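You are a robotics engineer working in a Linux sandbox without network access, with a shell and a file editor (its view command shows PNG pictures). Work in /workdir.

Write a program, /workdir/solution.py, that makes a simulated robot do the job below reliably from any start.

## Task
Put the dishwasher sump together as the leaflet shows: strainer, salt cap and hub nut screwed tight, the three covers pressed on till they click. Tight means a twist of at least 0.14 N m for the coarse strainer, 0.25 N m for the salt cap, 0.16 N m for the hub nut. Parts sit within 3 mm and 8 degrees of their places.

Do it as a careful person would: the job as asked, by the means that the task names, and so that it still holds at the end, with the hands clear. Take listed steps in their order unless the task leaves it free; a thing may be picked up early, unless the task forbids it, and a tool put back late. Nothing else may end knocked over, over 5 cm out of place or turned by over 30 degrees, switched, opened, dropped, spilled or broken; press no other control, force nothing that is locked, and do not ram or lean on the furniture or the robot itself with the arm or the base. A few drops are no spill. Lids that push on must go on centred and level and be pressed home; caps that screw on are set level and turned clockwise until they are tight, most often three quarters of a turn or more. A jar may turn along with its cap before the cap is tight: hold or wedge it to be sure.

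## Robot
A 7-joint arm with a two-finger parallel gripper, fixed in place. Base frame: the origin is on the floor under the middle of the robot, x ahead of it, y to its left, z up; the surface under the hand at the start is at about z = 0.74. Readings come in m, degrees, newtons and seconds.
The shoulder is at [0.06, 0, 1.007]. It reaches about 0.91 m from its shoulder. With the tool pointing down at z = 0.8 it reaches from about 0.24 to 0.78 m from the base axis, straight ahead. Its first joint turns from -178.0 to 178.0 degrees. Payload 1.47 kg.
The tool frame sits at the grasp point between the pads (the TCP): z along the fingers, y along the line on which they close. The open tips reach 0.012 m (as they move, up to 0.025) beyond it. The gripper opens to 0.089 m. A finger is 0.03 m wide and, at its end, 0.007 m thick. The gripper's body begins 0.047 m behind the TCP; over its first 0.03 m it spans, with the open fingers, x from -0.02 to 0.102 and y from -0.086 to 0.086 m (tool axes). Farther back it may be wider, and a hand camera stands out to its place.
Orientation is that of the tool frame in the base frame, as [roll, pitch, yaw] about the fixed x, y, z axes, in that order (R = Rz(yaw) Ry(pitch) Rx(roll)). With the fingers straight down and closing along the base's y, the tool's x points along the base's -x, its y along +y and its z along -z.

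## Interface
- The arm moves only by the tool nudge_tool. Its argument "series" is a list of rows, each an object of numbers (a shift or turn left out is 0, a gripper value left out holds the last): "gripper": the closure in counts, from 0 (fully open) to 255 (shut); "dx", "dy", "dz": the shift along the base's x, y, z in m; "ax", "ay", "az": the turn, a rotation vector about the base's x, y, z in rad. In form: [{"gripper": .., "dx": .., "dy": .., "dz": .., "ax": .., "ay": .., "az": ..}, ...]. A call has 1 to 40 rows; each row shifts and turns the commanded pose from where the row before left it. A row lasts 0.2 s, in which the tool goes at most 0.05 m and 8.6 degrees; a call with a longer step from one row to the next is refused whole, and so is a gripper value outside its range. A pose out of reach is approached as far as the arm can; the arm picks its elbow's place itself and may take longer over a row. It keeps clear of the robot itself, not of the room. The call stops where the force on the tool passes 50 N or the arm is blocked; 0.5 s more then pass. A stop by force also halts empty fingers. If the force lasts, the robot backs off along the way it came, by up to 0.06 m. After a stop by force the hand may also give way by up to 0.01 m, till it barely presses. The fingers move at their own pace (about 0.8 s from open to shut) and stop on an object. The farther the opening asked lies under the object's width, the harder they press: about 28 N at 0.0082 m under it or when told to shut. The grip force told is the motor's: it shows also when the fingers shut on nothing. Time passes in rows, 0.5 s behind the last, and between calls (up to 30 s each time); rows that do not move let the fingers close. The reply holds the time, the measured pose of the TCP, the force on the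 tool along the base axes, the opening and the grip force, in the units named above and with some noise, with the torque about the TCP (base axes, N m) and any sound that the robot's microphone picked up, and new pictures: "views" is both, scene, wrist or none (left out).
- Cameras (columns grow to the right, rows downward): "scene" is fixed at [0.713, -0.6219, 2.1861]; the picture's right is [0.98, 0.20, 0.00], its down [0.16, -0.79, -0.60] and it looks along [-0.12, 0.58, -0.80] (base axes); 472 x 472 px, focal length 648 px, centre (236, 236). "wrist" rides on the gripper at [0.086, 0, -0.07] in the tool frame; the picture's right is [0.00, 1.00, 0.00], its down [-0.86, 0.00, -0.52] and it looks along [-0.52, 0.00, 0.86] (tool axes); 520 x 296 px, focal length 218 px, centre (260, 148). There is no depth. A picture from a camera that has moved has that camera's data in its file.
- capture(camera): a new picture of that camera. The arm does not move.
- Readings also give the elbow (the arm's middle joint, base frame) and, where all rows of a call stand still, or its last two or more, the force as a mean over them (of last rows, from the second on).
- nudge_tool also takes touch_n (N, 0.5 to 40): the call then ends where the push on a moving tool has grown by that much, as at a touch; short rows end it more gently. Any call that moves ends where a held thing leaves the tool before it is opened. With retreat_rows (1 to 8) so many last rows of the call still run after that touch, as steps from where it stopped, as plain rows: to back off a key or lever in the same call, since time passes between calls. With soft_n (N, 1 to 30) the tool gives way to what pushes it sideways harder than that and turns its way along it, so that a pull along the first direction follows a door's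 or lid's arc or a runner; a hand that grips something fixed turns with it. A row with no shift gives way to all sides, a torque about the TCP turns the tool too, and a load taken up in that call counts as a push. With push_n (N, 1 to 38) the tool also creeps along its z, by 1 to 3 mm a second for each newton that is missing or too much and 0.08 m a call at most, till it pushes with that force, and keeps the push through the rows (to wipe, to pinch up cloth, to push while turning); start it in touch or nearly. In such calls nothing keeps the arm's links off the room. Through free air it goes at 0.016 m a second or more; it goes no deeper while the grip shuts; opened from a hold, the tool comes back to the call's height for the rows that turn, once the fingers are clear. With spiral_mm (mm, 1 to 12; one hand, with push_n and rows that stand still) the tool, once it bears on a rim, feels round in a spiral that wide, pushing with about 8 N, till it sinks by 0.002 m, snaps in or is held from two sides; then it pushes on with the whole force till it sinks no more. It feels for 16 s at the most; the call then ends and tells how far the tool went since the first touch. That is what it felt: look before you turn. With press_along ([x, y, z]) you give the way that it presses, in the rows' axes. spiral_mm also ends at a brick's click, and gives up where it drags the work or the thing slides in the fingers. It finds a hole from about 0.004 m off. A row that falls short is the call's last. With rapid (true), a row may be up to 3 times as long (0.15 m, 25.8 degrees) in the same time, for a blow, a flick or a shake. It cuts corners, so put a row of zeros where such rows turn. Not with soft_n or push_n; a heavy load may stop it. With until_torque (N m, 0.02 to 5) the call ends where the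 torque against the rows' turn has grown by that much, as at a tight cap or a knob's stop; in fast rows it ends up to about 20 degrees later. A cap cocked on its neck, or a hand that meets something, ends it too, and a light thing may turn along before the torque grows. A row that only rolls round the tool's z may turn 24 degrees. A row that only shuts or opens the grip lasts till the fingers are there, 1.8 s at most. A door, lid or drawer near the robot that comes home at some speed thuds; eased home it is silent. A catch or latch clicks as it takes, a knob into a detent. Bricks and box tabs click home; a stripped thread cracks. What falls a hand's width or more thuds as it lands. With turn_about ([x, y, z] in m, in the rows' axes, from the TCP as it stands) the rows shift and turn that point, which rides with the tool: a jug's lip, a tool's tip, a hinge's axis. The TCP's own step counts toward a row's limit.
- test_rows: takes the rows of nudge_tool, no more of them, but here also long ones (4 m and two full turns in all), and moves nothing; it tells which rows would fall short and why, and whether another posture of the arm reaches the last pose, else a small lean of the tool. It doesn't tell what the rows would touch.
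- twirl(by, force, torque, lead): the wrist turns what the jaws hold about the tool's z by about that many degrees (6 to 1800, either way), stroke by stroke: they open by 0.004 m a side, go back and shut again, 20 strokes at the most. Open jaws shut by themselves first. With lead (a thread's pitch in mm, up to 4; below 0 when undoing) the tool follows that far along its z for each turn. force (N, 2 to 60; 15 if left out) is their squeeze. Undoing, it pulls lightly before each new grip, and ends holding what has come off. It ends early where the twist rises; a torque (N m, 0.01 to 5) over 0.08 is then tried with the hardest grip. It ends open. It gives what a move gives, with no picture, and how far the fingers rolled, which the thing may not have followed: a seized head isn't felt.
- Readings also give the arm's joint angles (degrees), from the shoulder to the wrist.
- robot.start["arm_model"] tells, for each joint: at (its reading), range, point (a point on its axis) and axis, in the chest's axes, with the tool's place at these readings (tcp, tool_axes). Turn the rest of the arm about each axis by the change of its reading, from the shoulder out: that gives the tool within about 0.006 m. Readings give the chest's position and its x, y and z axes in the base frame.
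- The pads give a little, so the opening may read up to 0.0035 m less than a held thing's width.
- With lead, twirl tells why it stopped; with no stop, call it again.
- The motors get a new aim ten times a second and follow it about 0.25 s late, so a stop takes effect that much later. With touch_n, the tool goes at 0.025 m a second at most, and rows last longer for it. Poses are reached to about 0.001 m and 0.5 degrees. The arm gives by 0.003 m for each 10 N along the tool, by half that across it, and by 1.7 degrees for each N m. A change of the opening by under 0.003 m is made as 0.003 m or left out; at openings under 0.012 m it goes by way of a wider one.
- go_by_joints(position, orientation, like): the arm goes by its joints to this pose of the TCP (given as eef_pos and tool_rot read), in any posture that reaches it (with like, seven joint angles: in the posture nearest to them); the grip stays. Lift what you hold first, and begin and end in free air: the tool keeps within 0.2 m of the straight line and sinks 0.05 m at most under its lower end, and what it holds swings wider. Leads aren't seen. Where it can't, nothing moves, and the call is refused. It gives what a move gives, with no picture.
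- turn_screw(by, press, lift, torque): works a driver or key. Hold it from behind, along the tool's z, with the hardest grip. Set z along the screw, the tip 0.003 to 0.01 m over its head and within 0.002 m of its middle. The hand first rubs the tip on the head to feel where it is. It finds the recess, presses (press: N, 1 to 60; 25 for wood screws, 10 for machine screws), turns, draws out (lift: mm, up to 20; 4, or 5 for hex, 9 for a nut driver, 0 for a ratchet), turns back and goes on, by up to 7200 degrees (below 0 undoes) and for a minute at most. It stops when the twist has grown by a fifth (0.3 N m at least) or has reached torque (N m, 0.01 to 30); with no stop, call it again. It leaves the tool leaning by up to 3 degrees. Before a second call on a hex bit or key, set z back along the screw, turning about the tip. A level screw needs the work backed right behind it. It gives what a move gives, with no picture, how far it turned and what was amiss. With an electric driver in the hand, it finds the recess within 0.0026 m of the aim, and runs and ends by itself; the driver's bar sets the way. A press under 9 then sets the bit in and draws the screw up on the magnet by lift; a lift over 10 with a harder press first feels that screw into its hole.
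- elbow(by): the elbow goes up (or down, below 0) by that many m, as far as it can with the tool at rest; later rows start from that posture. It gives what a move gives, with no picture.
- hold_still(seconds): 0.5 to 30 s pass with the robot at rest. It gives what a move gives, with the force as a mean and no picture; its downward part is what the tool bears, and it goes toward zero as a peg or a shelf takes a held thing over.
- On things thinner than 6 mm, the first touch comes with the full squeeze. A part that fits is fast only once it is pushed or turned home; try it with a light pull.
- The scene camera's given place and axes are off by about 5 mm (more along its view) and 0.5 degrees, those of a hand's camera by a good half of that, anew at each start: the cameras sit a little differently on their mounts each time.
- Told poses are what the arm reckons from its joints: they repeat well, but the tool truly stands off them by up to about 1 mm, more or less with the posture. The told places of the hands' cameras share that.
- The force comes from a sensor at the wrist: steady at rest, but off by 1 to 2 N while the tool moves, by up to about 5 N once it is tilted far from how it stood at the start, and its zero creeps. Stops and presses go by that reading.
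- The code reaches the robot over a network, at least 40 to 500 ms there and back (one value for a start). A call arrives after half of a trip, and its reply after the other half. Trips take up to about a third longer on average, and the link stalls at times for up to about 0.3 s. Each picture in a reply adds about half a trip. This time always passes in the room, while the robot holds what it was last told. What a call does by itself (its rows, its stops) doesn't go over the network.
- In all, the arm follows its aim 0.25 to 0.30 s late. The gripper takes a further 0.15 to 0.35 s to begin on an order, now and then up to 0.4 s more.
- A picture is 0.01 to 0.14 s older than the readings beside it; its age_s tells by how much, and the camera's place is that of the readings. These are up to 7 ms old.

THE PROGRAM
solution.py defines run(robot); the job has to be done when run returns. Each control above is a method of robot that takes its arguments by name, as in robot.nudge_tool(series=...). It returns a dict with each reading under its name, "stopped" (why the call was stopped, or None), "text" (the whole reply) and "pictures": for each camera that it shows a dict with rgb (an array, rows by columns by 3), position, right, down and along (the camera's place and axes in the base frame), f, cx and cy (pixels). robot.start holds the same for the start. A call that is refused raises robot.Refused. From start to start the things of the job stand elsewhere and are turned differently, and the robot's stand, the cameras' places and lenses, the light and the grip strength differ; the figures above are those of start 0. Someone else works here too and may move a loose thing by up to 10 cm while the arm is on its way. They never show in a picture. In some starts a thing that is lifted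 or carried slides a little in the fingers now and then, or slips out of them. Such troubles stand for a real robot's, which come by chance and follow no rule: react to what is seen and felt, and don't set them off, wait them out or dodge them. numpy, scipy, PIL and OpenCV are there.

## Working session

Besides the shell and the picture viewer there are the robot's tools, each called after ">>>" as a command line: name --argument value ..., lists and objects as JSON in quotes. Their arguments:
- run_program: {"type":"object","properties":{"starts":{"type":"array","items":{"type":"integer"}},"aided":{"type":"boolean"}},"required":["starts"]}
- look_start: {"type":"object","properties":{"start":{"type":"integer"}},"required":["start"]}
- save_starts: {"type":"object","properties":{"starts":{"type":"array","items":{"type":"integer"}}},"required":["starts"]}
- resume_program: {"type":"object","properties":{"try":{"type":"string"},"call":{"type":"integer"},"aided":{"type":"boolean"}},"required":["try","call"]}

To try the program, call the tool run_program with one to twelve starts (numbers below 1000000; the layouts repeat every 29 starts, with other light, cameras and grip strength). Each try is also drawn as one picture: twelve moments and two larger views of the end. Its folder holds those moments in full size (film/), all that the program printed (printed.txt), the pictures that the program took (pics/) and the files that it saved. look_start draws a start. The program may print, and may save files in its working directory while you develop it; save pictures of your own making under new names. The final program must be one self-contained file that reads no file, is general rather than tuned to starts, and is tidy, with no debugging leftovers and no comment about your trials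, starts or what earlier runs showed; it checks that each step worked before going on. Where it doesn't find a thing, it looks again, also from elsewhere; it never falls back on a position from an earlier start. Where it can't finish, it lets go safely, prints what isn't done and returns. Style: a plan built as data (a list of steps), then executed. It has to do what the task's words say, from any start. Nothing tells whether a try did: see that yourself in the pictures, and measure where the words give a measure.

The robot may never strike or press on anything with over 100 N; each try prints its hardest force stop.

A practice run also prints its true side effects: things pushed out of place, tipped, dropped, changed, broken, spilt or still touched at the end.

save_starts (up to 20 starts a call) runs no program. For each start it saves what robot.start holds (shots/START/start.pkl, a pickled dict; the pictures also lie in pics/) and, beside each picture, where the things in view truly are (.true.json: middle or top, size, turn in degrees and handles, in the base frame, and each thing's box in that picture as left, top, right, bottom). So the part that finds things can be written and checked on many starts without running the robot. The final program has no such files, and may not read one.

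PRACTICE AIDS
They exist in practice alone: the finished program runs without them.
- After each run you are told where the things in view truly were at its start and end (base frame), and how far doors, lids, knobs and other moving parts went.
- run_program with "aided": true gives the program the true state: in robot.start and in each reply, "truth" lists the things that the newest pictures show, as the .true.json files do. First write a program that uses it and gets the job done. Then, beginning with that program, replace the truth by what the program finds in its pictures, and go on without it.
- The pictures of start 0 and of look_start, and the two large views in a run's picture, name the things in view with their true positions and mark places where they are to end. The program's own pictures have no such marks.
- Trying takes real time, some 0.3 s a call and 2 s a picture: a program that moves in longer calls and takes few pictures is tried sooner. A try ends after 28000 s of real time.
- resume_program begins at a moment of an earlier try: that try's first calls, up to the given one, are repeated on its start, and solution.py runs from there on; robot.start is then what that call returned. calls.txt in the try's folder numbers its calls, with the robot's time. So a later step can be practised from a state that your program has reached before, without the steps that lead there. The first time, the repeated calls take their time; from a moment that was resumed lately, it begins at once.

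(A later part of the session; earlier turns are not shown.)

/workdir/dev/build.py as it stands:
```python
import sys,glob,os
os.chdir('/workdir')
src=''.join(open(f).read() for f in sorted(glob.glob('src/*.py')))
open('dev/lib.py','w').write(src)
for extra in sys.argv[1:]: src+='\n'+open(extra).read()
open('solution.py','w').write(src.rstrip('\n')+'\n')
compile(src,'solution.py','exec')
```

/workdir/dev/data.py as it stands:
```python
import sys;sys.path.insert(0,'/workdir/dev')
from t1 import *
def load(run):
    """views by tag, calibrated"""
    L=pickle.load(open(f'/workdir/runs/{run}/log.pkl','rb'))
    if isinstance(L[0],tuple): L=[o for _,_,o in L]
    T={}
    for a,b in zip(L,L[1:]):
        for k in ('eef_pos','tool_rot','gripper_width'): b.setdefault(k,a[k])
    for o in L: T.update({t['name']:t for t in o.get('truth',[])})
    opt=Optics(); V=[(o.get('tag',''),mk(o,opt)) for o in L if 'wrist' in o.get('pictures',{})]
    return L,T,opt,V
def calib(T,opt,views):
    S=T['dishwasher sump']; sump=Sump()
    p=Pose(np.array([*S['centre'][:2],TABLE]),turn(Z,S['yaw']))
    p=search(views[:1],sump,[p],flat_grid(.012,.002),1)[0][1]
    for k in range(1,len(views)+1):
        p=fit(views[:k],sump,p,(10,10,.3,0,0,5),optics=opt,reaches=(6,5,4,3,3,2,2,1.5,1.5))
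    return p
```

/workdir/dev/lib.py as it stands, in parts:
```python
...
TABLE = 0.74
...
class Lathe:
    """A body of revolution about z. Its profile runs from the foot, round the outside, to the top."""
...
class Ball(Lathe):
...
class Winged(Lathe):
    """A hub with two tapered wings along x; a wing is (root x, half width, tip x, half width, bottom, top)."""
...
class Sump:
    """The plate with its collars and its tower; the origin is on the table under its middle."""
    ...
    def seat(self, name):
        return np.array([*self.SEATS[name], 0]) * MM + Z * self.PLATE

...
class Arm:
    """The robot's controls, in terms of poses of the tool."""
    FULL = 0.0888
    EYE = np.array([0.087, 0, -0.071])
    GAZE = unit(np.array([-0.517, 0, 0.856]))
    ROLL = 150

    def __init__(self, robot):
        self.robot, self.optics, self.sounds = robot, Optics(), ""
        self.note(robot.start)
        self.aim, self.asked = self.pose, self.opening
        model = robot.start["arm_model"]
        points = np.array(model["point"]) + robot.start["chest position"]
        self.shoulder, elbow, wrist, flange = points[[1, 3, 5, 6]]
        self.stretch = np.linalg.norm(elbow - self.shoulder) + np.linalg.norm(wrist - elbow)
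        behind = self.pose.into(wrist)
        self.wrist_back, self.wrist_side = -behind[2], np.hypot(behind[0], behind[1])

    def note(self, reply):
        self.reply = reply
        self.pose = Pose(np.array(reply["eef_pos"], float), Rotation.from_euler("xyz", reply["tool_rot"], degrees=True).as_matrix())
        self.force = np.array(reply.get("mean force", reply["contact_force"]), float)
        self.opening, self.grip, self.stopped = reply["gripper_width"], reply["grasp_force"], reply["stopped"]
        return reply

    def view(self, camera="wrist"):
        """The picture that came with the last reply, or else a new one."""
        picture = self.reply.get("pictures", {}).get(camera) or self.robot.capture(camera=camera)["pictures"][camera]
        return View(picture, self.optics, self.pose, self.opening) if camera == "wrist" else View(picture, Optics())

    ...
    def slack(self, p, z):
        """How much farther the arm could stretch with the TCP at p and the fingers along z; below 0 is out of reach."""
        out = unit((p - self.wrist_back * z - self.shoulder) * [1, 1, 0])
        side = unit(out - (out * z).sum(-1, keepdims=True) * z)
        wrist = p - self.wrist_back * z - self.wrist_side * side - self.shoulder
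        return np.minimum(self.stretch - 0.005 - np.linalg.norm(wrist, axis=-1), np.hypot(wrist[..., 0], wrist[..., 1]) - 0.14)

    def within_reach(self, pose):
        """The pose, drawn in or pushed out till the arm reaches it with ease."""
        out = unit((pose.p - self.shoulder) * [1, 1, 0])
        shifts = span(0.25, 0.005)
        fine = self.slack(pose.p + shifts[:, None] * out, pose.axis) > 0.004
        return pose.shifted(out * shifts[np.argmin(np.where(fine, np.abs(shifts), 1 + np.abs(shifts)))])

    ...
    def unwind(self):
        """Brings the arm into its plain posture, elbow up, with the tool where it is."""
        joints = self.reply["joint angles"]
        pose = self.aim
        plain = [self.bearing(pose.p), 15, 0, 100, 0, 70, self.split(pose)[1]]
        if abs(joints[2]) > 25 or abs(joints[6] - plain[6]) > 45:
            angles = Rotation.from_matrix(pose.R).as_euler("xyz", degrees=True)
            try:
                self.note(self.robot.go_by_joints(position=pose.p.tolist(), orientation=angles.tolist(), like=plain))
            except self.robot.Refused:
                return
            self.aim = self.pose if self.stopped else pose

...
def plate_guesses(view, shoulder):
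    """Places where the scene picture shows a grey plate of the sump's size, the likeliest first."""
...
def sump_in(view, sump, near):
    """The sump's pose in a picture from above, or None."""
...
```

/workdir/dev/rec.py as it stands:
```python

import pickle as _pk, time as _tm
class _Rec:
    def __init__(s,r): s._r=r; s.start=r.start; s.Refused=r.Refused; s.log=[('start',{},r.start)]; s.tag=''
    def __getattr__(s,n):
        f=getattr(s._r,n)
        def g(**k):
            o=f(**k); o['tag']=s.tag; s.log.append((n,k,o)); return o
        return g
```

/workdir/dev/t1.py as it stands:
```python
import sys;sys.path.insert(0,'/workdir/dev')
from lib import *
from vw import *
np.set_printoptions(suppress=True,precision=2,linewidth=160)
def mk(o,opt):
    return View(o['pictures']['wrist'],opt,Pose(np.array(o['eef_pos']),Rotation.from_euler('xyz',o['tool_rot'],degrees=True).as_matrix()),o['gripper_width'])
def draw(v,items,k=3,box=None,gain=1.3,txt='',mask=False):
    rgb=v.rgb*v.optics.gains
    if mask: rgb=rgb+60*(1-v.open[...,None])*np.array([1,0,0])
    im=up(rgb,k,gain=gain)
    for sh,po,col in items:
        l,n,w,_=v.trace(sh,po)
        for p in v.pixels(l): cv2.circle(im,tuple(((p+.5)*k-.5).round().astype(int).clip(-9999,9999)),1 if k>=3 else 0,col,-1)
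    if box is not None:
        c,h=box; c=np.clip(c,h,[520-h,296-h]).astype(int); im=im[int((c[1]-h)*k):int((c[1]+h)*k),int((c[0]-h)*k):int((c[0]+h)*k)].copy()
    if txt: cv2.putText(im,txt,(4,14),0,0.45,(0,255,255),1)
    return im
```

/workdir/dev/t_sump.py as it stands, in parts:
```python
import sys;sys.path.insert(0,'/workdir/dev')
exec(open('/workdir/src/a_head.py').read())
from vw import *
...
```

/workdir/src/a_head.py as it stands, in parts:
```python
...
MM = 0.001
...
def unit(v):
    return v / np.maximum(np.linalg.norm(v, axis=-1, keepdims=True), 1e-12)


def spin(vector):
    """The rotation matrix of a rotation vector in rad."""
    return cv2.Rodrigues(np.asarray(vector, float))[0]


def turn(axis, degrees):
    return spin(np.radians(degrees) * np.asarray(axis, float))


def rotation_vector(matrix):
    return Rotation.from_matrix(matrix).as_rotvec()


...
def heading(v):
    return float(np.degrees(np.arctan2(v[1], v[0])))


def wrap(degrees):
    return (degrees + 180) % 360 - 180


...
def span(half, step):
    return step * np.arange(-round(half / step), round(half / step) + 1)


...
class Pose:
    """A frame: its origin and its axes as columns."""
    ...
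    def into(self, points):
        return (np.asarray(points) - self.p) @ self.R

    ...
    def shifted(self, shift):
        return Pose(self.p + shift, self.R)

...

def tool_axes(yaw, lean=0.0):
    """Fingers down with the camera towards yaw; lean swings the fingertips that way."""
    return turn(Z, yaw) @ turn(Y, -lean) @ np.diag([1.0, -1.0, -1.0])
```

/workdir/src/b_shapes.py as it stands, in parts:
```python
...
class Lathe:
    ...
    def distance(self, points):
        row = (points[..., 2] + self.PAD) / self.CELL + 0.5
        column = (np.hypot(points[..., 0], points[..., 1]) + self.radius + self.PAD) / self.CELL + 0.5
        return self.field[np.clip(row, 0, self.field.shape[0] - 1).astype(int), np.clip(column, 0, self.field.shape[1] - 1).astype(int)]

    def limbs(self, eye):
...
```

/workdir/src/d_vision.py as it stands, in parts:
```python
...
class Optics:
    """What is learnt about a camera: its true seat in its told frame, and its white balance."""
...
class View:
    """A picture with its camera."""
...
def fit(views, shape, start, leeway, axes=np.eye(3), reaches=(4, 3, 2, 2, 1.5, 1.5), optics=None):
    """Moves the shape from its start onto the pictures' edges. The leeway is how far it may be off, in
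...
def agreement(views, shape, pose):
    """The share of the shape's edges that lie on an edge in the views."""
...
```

```bash
cd /workdir && python - <<'E'
import pickle,numpy as np
for s in range(40):
    d=pickle.load(open(f'shots/{s}/start.pkl','rb'))
    if s%6==0: print(s,d['eef_pos'],d['tool_rot'],d['arm_model']['tool_axes'],d['chest position'],d['joint angles'])
E
cat > src/e_arm.py <<'E'

# ------------------------------------------------------------------ the arm

class Chain:
    """The arm's joints, from the model that the robot gives of itself."""

    def __init__(self, start):
        model = start["arm_model"]
        chest = Pose(np.array(start["chest position"], float), np.array(start["chest axes"], float).T)
        self.rest, self.points, self.axes = np.array(model["at"]), chest.out(model["point"]), unit(np.array(model["axis"]) @ chest.R.T)
        self.tool = told_pose(start)
        self.limits = np.array(model["range"], float).T + np.outer([1, -1], [5, 5, 25, 5, 25, 8, 25])
        self.shoulder, elbow, wrist = self.points[[1, 3, 5]]
        self.stretch = np.linalg.norm(elbow - self.shoulder) + np.linalg.norm(wrist - elbow)
        behind = self.tool.into(wrist)
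        self.wrist_back, self.wrist_side = -behind[2], np.hypot(behind[0], behind[1])

    def bearing(self, point):
        return heading(point - self.shoulder)

    def outward(self, points):
        return unit((points - self.shoulder) * [1, 1, 0])

    def radius(self, points):
        return np.linalg.norm((points - self.shoulder)[..., :2], axis=-1)

    def slack(self, p, z):
        """How much farther the arm could stretch with the TCP at p and the fingers along z; below 0 is out of reach."""
        out = self.outward(p - self.wrist_back * z)
        wrist = p - self.wrist_back * z - self.wrist_side * unit(out - (out * z).sum(-1, keepdims=True) * z)
        return np.minimum(self.stretch - 0.006 - np.linalg.norm(wrist - self.shoulder, axis=-1), self.radius(wrist) - 0.14)

    def within_reach(self, pose):
        """The pose, drawn in or pushed out till the arm reaches it with ease."""
        out, shifts = self.outward(pose.p), span(0.3, 0.005)
        fine = self.slack(pose.p + shifts[:, None] * out, pose.axis) > 0.004
        fine &= self.radius(pose.p) + shifts > 0.25
        return pose.shifted(out * shifts[np.argmin(np.abs(shifts) + ~fine)])

    def forward(self, angles):
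        """The tool's pose, and each joint's place and axis."""
        moved, points, axes = Pose(np.zeros(3)), [], []
        for point, axis, change in zip(self.points, self.axes, angles - self.rest):
            points.append(moved.out(point))
            axes.append(moved.R @ axis)
            R = turn(axis, change)
            moved = moved @ Pose(point - R @ point, R)
        return moved @ self.tool, np.array(points), np.array(axes)

    def roll(self, pose):
        """The last joint's angle in the plain posture, roughly."""
        return wrap(self.bearing(pose.p - self.wrist_back * pose.axis) - heading(swing(pose.axis, -Z) @ pose.R[:, 0]))

    def solve(self, pose, angles=None):
        """Joint angles for the pose with the elbow up, or None."""
        if angles is None:
            angles = np.array([self.bearing(pose.p - self.wrist_back * pose.axis), 15, 0, 100, 0, 70, self.roll(pose)])
        for k in range(60):
            tool, points, axes = self.forward(angles)
            error = np.concatenate([pose.p - tool.p, 0.2 * rotation_vector(pose.R @ tool.R.T)])
            if k > 25 and np.linalg.norm(error) < 0.3 * MM:
                return angles
            J = np.vstack([np.cross(axes, tool.p - points).T, 0.2 * axes.T])
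            pull = -np.radians(angles) * [0, 0, 0.3, 0, 0.06, 0, 0.02] * (k < 20)
            step = pull + J.T @ np.linalg.solve(J @ J.T + 5e-5 * np.eye(6), error - J @ pull)
            angles = np.clip(angles + np.degrees(step) / max(1, np.abs(step).max() / 0.3), *self.limits)
        return None

    def spheres(self, angles):
        """Balls (x, y, z, radius) that hold the forearm and the wrist."""
        _, points, _ = self.forward(angles)
        centres = [points[3] + (points[5] - points[3]) * t for t in (0.5, 0.7, 0.85, 1)] + [(points[5] + points[6]) / 2]
        return np.column_stack([centres, np.full(5, 0.055)])


def told_pose(reply):
    return Pose(np.array(reply["eef_pos"], float), Rotation.from_euler("xyz", reply["tool_rot"], degrees=True).as_matrix())


def straight(start, end, step):
    turned = rotation_vector(end.R @ start.R.T)
    n = int(max(1, np.ceil(np.linalg.norm(end.p - start.p) / step), np.ceil(np.degrees(np.linalg.norm(turned)) / 7.5)))
    return [Pose(start.p + (end.p - start.p) * k / n, spin(turned * k / n) @ start.R) for k in range(1, n + 1)]


class Arm:
    """The robot's controls, in terms of poses of the tool."""
    FULL = 0.0888
    EYE = np.array([0.087, 0, -0.071])
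    GAZE = unit(np.array([-0.517, 0, 0.856]))

    def __init__(self, robot):
        self.robot, self.chain, self.optics = robot, Chain(robot.start), Optics()
        self.note(robot.start)
        self.aim, self.asked = self.pose, self.opening

    def note(self, reply):
        self.reply, self.pose, self.joints = reply, told_pose(reply), np.array(reply["joint angles"], float)
        self.force = np.array(reply.get("mean force", reply["contact_force"]), float)
        self.opening, self.grip, self.stopped = reply["gripper_width"], reply["grasp_force"], reply["stopped"]
        return reply

    def view(self, camera="wrist"):
        """The picture that came with the last reply, or else a new one."""
        if camera not in self.reply.get("pictures", {}):
            self.send([{}], self.aim, views=camera)
        picture = self.reply["pictures"][camera]
        return View(picture, self.optics, self.pose, self.opening) if camera == "wrist" else View(picture, Optics())

    def send(self, rows, goal, **options):
        """Runs the rows, and tells whether they led to the goal."""
        self.note(self.robot.nudge_tool(series=rows, **options))
        there = np.linalg.norm(self.pose.p - goal.p) < 4 * MM and twist_between(self.pose, goal) < 3 and not self.stopped
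        self.aim = goal if there and "push_n" not in options else self.pose
        return there

    def follow(self, poses, opening=None, step=0.045, look=False, **options):
        """Goes through the poses in straight lines, and tells whether it got to the last one."""
        path = [self.aim]
        for pose in poses:
            path += straight(path[-1], pose, step)
        rows = [dict(zip(("dx", "dy", "dz", "ax", "ay", "az"), map(float, [*(b.p - a.p), *rotation_vector(b.R @ a.R.T)])))
                for a, b in zip(path, path[1:])]
        if opening is not None:
            rows[0]["gripper"] = self.counts(opening)
        while len(rows) > 38:
            if not self.send(rows[:38], path[38], **options):
                return False
            rows, path = rows[38:], path[38:]
        return self.send(rows + [{}, {}], path[-1], **options, **({"views": "wrist"} if look else {}))

    def swing(self, pose, angles):
        """Goes to the pose by the joints, and tells whether it got there."""
        orientation = Rotation.from_matrix(pose.R).as_euler("xyz", degrees=True).tolist()
        try:
            self.note(self.robot.go_by_joints(position=pose.p.tolist(), orientation=orientation, like=angles.tolist()))
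        except self.robot.Refused:
            return False
        self.aim = self.pose if self.stopped else pose
        return not self.stopped

    def counts(self, opening):
        self.asked = opening
        return int(np.clip(round((0.0893 - opening) / 0.000352), 0, 255))

    def fingers(self, opening):
        self.send([{"gripper": self.counts(opening)}, {}, {}], self.aim)

    def gazing(self, point, distance, yaw, lean=0.0, raised=0.0):
        """A pose from which the hand camera sees the point at this distance, raised degrees above the picture's middle."""
        R = tool_axes(yaw, lean)
        return self.chain.within_reach(Pose(point - R @ (self.EYE + distance * turn(Y, raised) @ self.GAZE), R))
E
python - <<'E'
s=open('/workdir/src/a_head.py').read()
s=s.replace('''def tool_axes(''','''def twist_between(a, b):
    """The angle by which two poses differ."""
    return float(np.degrees(np.linalg.norm(rotation_vector(a.R @ b.R.T))))


def tool_axes(''')
open('/workdir/src/a_head.py','w').write(s)
s=open('/workdir/src/b_shapes.py').read()
s=s.replace('''        row = (points[..., 2] + self.PAD) / self.CELL + 0.5
        column = (np.hypot(points[..., 0], points[..., 1]) + self.radius + self.PAD) / self.CELL + 0.5
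        return self.field[np.clip(row, 0, self.field.shape[0] - 1).astype(int), np.clip(column, 0, self.field.shape[1] - 1).astype(int)]
''','''        r, z = np.hypot(points[..., 0], points[..., 1]), points[..., 2]
        row = np.clip((z + self.PAD) / self.CELL + 0.5, 0, self.field.shape[0] - 1).astype(int)
        column = np.minimum((r + self.radius + self.PAD) / self.CELL + 0.5, self.field.shape[1] - 1).astype(int)
        return np.maximum(self.field[row, column], np.maximum(r - self.radius, np.abs(z - self.height / 2) - self.height / 2))
''')
open('/workdir/src/b_shapes.py','w').write(s)
E
python dev/build.py; cat > dev/t_ik.py <<'E'
import sys;sys.path.insert(0,'/workdir/dev')
from data import *
import time
L,T,opt,V=load('007_start12')
ch=Chain(L[0])
for o in L[1:60:7]:
    if 'joint angles' not in o: continue
    p=told_pose(o); q=ch.forward(np.array(o['joint angles']))[0]
    t=time.time(); a=ch.solve(p)
    print((q.p-p.p)*1000,round(twist_between(p,q),2),o['joint angles'],a,round(time.time()-t,3))
for lean in (0,10,20,30,40,50,60):
    for r in np.arange(.9,.3,-.005):
        p=Pose(np.array([.06+r,0,.78]),tool_axes(0,lean))
        if ch.solve(p) is not None: print(lean,round(r,3),round(float(ch.slack(p.p,p.axis)),4),ch.solve(p));break
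for lean in (20,40,60):
  for az in (45,90,135,180):
    p=Pose(np.array([.06+.5,0,.78]),tool_axes(az,lean)); print(lean,az,ch.solve(p),round(float(ch.slack(p.p,p.axis)),3))
E
python dev/t_ik.py
```

```text
0 [0.0929, 0.4983, 1.0537] [-180.0, 0.0, 180.0] [[-1.0, 0.0001, -0.0003], [0.0001, 1.0, 0.0], [0.0003, 0.0, -1.0]] [-0.0, -0.0001, 1.0071] [85.9, 3.9, 0.3, 98.0, 0.0, 78.0, -93.7]
6 [0.0735, 0.5254, 1.0987] [180.0, 0.0, 180.0] [[-1.0, 0.0004, -0.0001], [0.0004, 1.0, 0.0002], [0.0001, 0.0002, -1.0]] [0.0, -0.0001, 1.007] [88.3, 10.2, 0.3, 82.8, -0.1, 87.0, -91.4]
12 [0.3892, 0.0445, 1.0515] [-180.0, -0.1, 179.9] [[-1.0, 0.0026, 0.0013], [0.0026, 1.0, -0.0006], [-0.0013, -0.0006, -1.0]] [0.0002, -0.0001, 1.0072] [75.2, -48.4, -45.4, 127.6, -32.1, 90.7, -139.0]
18 [0.2741, 0.2561, 1.0168] [179.9, 0.0, -180.0] [[-1.0, -0.0007, -0.0005], [-0.0007, 1.0, 0.001], [0.0005, 0.001, -1.0]] [-0.0001, -0.0001, 1.0069] [49.5, -28.3, 0.5, 135.3, 0.3, 72.9, -130.1]
24 [0.4585, 0.2744, 0.995] [-179.9, 0.1, -179.9] [[-1.0, -0.0009, -0.0014], [-0.0009, 1.0, -0.0011], [0.0014, -0.0011, -1.0]] [-0.0, -0.0, 1.0072] [25.0, 1.7, 9.7, 110.3, -0.4, 67.9, -145.2]
30 [0.4238, -0.0562, 1.0474] [-179.8, -0.1, -179.8] [[-1.0, -0.003, 0.0016], [-0.003, 1.0, -0.004], [-0.0016, -0.004, -1.0]] [0.0001, 0.0002, 1.0067] [72.3, -51.0, -54.1, 121.8, -39.3, 93.4, -151.5]
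36 [0.3173, 0.3133, 1.0499] [180.0, 0.0, 180.0] [[-1.0, -0.0008, 0.0001], [-0.0008, 1.0, -0.0001], [-0.0001, -0.0001, -1.0]] [0.0, -0.0, 1.007] [49.1, -14.3, 1.3, 118.2, 0.3, 76.1, -129.7]
[ 0.08 -0.28  0.01] 0.07 [75.2, -48.4, -45.4, 127.6, -32.2, 90.7, -139.0] [  57.46  -38.06  -36.4   128.87  -21.67   83.94 -150.  ] 0.015
[ 0.82 -0.08  0.19] 0.03 [18.5, -19.4, 43.2, 142.5, 30.9, 23.1, -22.4] [ 60.89 -14.7    0.02 144.05  -0.06  19.57   0.37] 0.007
[0.27 0.26 0.14] 0.13 [-29.6, 34.3, 33.0, 103.2, -23.8, 49.7, -44.1] [ -2.24  29.53   1.5  104.1   -1.08  46.57 -58.75] 0.007
[ 0.05  0.06 -0.08] 0.13 [-20.6, 38.9, 36.1, 87.7, -25.0, 61.6, -45.3] [  5.72  33.36   1.34  88.6   -1.04  58.06 -59.27] 0.01
[ 0.49 -0.07  0.28] 0.09 [-10.6, -13.7, 47.0, 159.2, 77.3, 1.6, -60.3] [ 21.82 -12.99  -0.19 167.83   0.2   -5.71  -0.15] 0.007
[0.04 0.17 0.31] 0.12 [-74.3, -52.0, 119.9, 95.3, 49.7, 63.4, 31.2] [61.28 32.65 -1.57 98.63  0.99 48.75 59.74] 0.006
[ 0.59 -0.31  0.24] 0.12 [-67.6, -44.3, 122.1, 91.8, 39.8, 66.8, 36.5] [70.26 28.96 -1.32 93.96  0.58 57.2  59.94] 0.008
[ 0.41 -0.27 -0.19] 0.08 [48.9, -7.6, 43.3, 156.6, 63.0, -2.4, -49.7] [ 77.45  -8.     1.72 162.63  -1.74  -5.51   1.51] 0.007
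0 0.725 -0.0063 [ 0.02 78.1  -0.   22.91  0.03 78.97  0.06]
10 0.765 -0.0043 [ 0.02 75.06  0.   31.28  0.03 63.69  0.05]
20 0.8 -0.0014 [ 0.02 74.35  0.   36.53  0.03 49.15  0.05]
30 0.835 -0.0047 [ 0.02 80.47  0.   30.15  0.03 39.41  0.04]
40 0.86 -0.0058 [ 0.02 86.15  0.01 25.47  0.03 28.41  0.03]
50 0.87 -0.0015 [ 0.02 83.83  0.02 36.48  0.04  9.71  0.01]
60 0.875 -0.0027 [ 0.01 88.81  0.05 34.48  0.02 -3.26 -0.01]
20 45 [-10.04  18.84   8.45 131.77  37.54  19.7  -81.77] 0.23
20 90 [ -12.35   24.47    6.17  119.01   26.24   42.17 -117.08] 0.212
20 135 [  -9.73   31.72    5.24  104.92   11.54   59.48 -147.13] 0.153
20 180 None 0.129
40 45 [ -11.52   19.42    5.    132.23   87.3    28.9  -132.  ] 0.191
40 90 [ -21.2    30.91    7.48  112.68   42.83   56.71 -134.96] 0.192
40 135 [ -17.04   46.4     9.33   84.08   15.77   83.57 -150.  ] 0.085
40 180 None 0.042
60 45 None 0.169
60 90 [ -28.99   41.33    8.67  104.23   51.12   73.41 -144.31] 0.162
60 135 [ -17.81   66.42    7.07   55.98   23.43  110.06 -149.56] 0.022
60 180 None -0.034
```

```bash
cd /workdir && cat > src/c_parts.py <<'E'

# ------------------------------------------------------------------ the parts

def tube(outer, inner, height, **more):
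    rings = [(outer, height), (outer, 0)] + [(inner, height), (inner, 0, 0.5)] * (inner > 0)
    return Lathe([(inner, 0), (outer, 0), (outer, height), (inner, height)], rings, **more)


SHAPES = {
    "valve ball": Ball(10),
    "pump impeller": Lathe([(4.2, 0), (20, 0), (20, 2.5), (8, 2.5), (8, 24), (4.2, 24)], [(20, 0), (20, 2.5), (8, 24, 2), (4.2, 24, 2)]),
    "mesh filter": tube(25, 21.3, 38),
    "flood float": tube(18, 4.2, 22),
    "salt cap seal": tube(28, 22.7, 4),
    "bearing ring": tube(19, 9, 5),
    "spray arm": Winged([(9, 0), (22, 0), (22, 18), (9, 18)], [(22, 18), (9, 18, 2)], (22, 17, 118, 10, 2, 14)),
    "thrust washer": tube(15, 8.5, 3),
    "valve cap": tube(18, 0, 28),
    "pump cover": tube(28.5, 0, 31),
    "coarse strainer": Lathe([(0, 0), (20.5, 0), (20.5, 38), (25, 38), (25, 42), (17, 42), (17, 56), (0, 56)], [(20.5, 0), (25, 38), (25, 42), (17, 56), (17, 42, 0.5)]),
    "float dome": tube(26.5, 0, 40),
    "salt cap": tube(28, 0, 22),
    "hub nut": tube(18, 0, 20),
}
E
cat > dev/collect.py <<'E'

def run(robot):
    robot=_Rec(robot)
    try: collect(robot)
    finally: _pk.dump(robot.log,open('log.pkl','wb'))
def collect(robot):
    np.set_printoptions(suppress=True,precision=2,linewidth=160)
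    arm=Arm(robot); sump=Sump(); T={}; ch=arm.chain
    def upd():
        for _,_,o in robot.log: T.update({t['name']:t for t in o.get('truth',[])})
    def over(q):
        r=ch.radius(q.p)
        return ch.within_reach(q.shifted(Z*max(0,0.98-q.p[2])+ch.outward(q.p)*(np.clip(r,.3,.6)-r)))
    def go(pose,tag='',direct=False):
        robot.tag=tag
        a=ch.solve(pose)
        if a is None: print('no ik',tag); return
        if direct: ok=arm.swing(pose,a)
        else:
            if arm.aim.p[2]<0.97: arm.follow([over(arm.aim)])
            ok=arm.swing(over(pose),ch.solve(over(pose),a)) and arm.follow([pose],look=True)
        if not ok: print('short',tag,arm.stopped,(arm.pose.p-pose.p)*1000,arm.joints)
        return arm.view()
    def above(p,d,lean=31): return arm.gazing(p,d,ch.bearing(p),lean)
    scene=arm.view('scene')
    q=arm.pose; arm.follow([q.shifted(Z*max(0,1.03-q.p[2]))],opening=0.004)
    for g in plate_guesses(scene,ch.shoulder):
        v=go(above(g,0.32),tag='find',direct=True); p=sump_in(v,sump,g)
        print('guess',g,p is not None)
        if p is not None: break
    upd(); S=T['dishwasher sump']
    if p is None: p=Pose(np.array([*S['centre'][:2],TABLE]),turn(Z,S['yaw']))
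    views=[v]; c=p.out([0,-0.01,0.04])
    for dy in (-115,0,115):
        views.append(go(arm.gazing(c,0.26,ch.bearing(c)+dy,8 if dy else 15,10),tag='cal',direct=True))
        p=fit(views,sump,p,(10,10,.3,0,0,5),optics=arm.optics,reaches=(6,5,4,3,3,2,2,1.5,1.5))
    print('sump',p.p*1000-np.array(S['centre'])*1000,heading(p.R[:,0])-S['yaw'],arm.optics.seat.p*1000,np.degrees(rotation_vector(arm.optics.seat.R)),[round(float(agreement([v],sump,p)),2) for v in views])
    for k,(x,y) in enumerate(((.2,-.15),(.42,-.15),(.44,.07),(.24,.07),(-.24,.07),(-.46,.07),(-.44,-.15),(-.2,-.15))):
        go(above(p.out([x,y,0]),0.32),tag='survey',direct=k not in(0,4))
    print(arm.joints)
E
python dev/build.py dev/rec.py dev/collect.py
```

```text
(no output)
```

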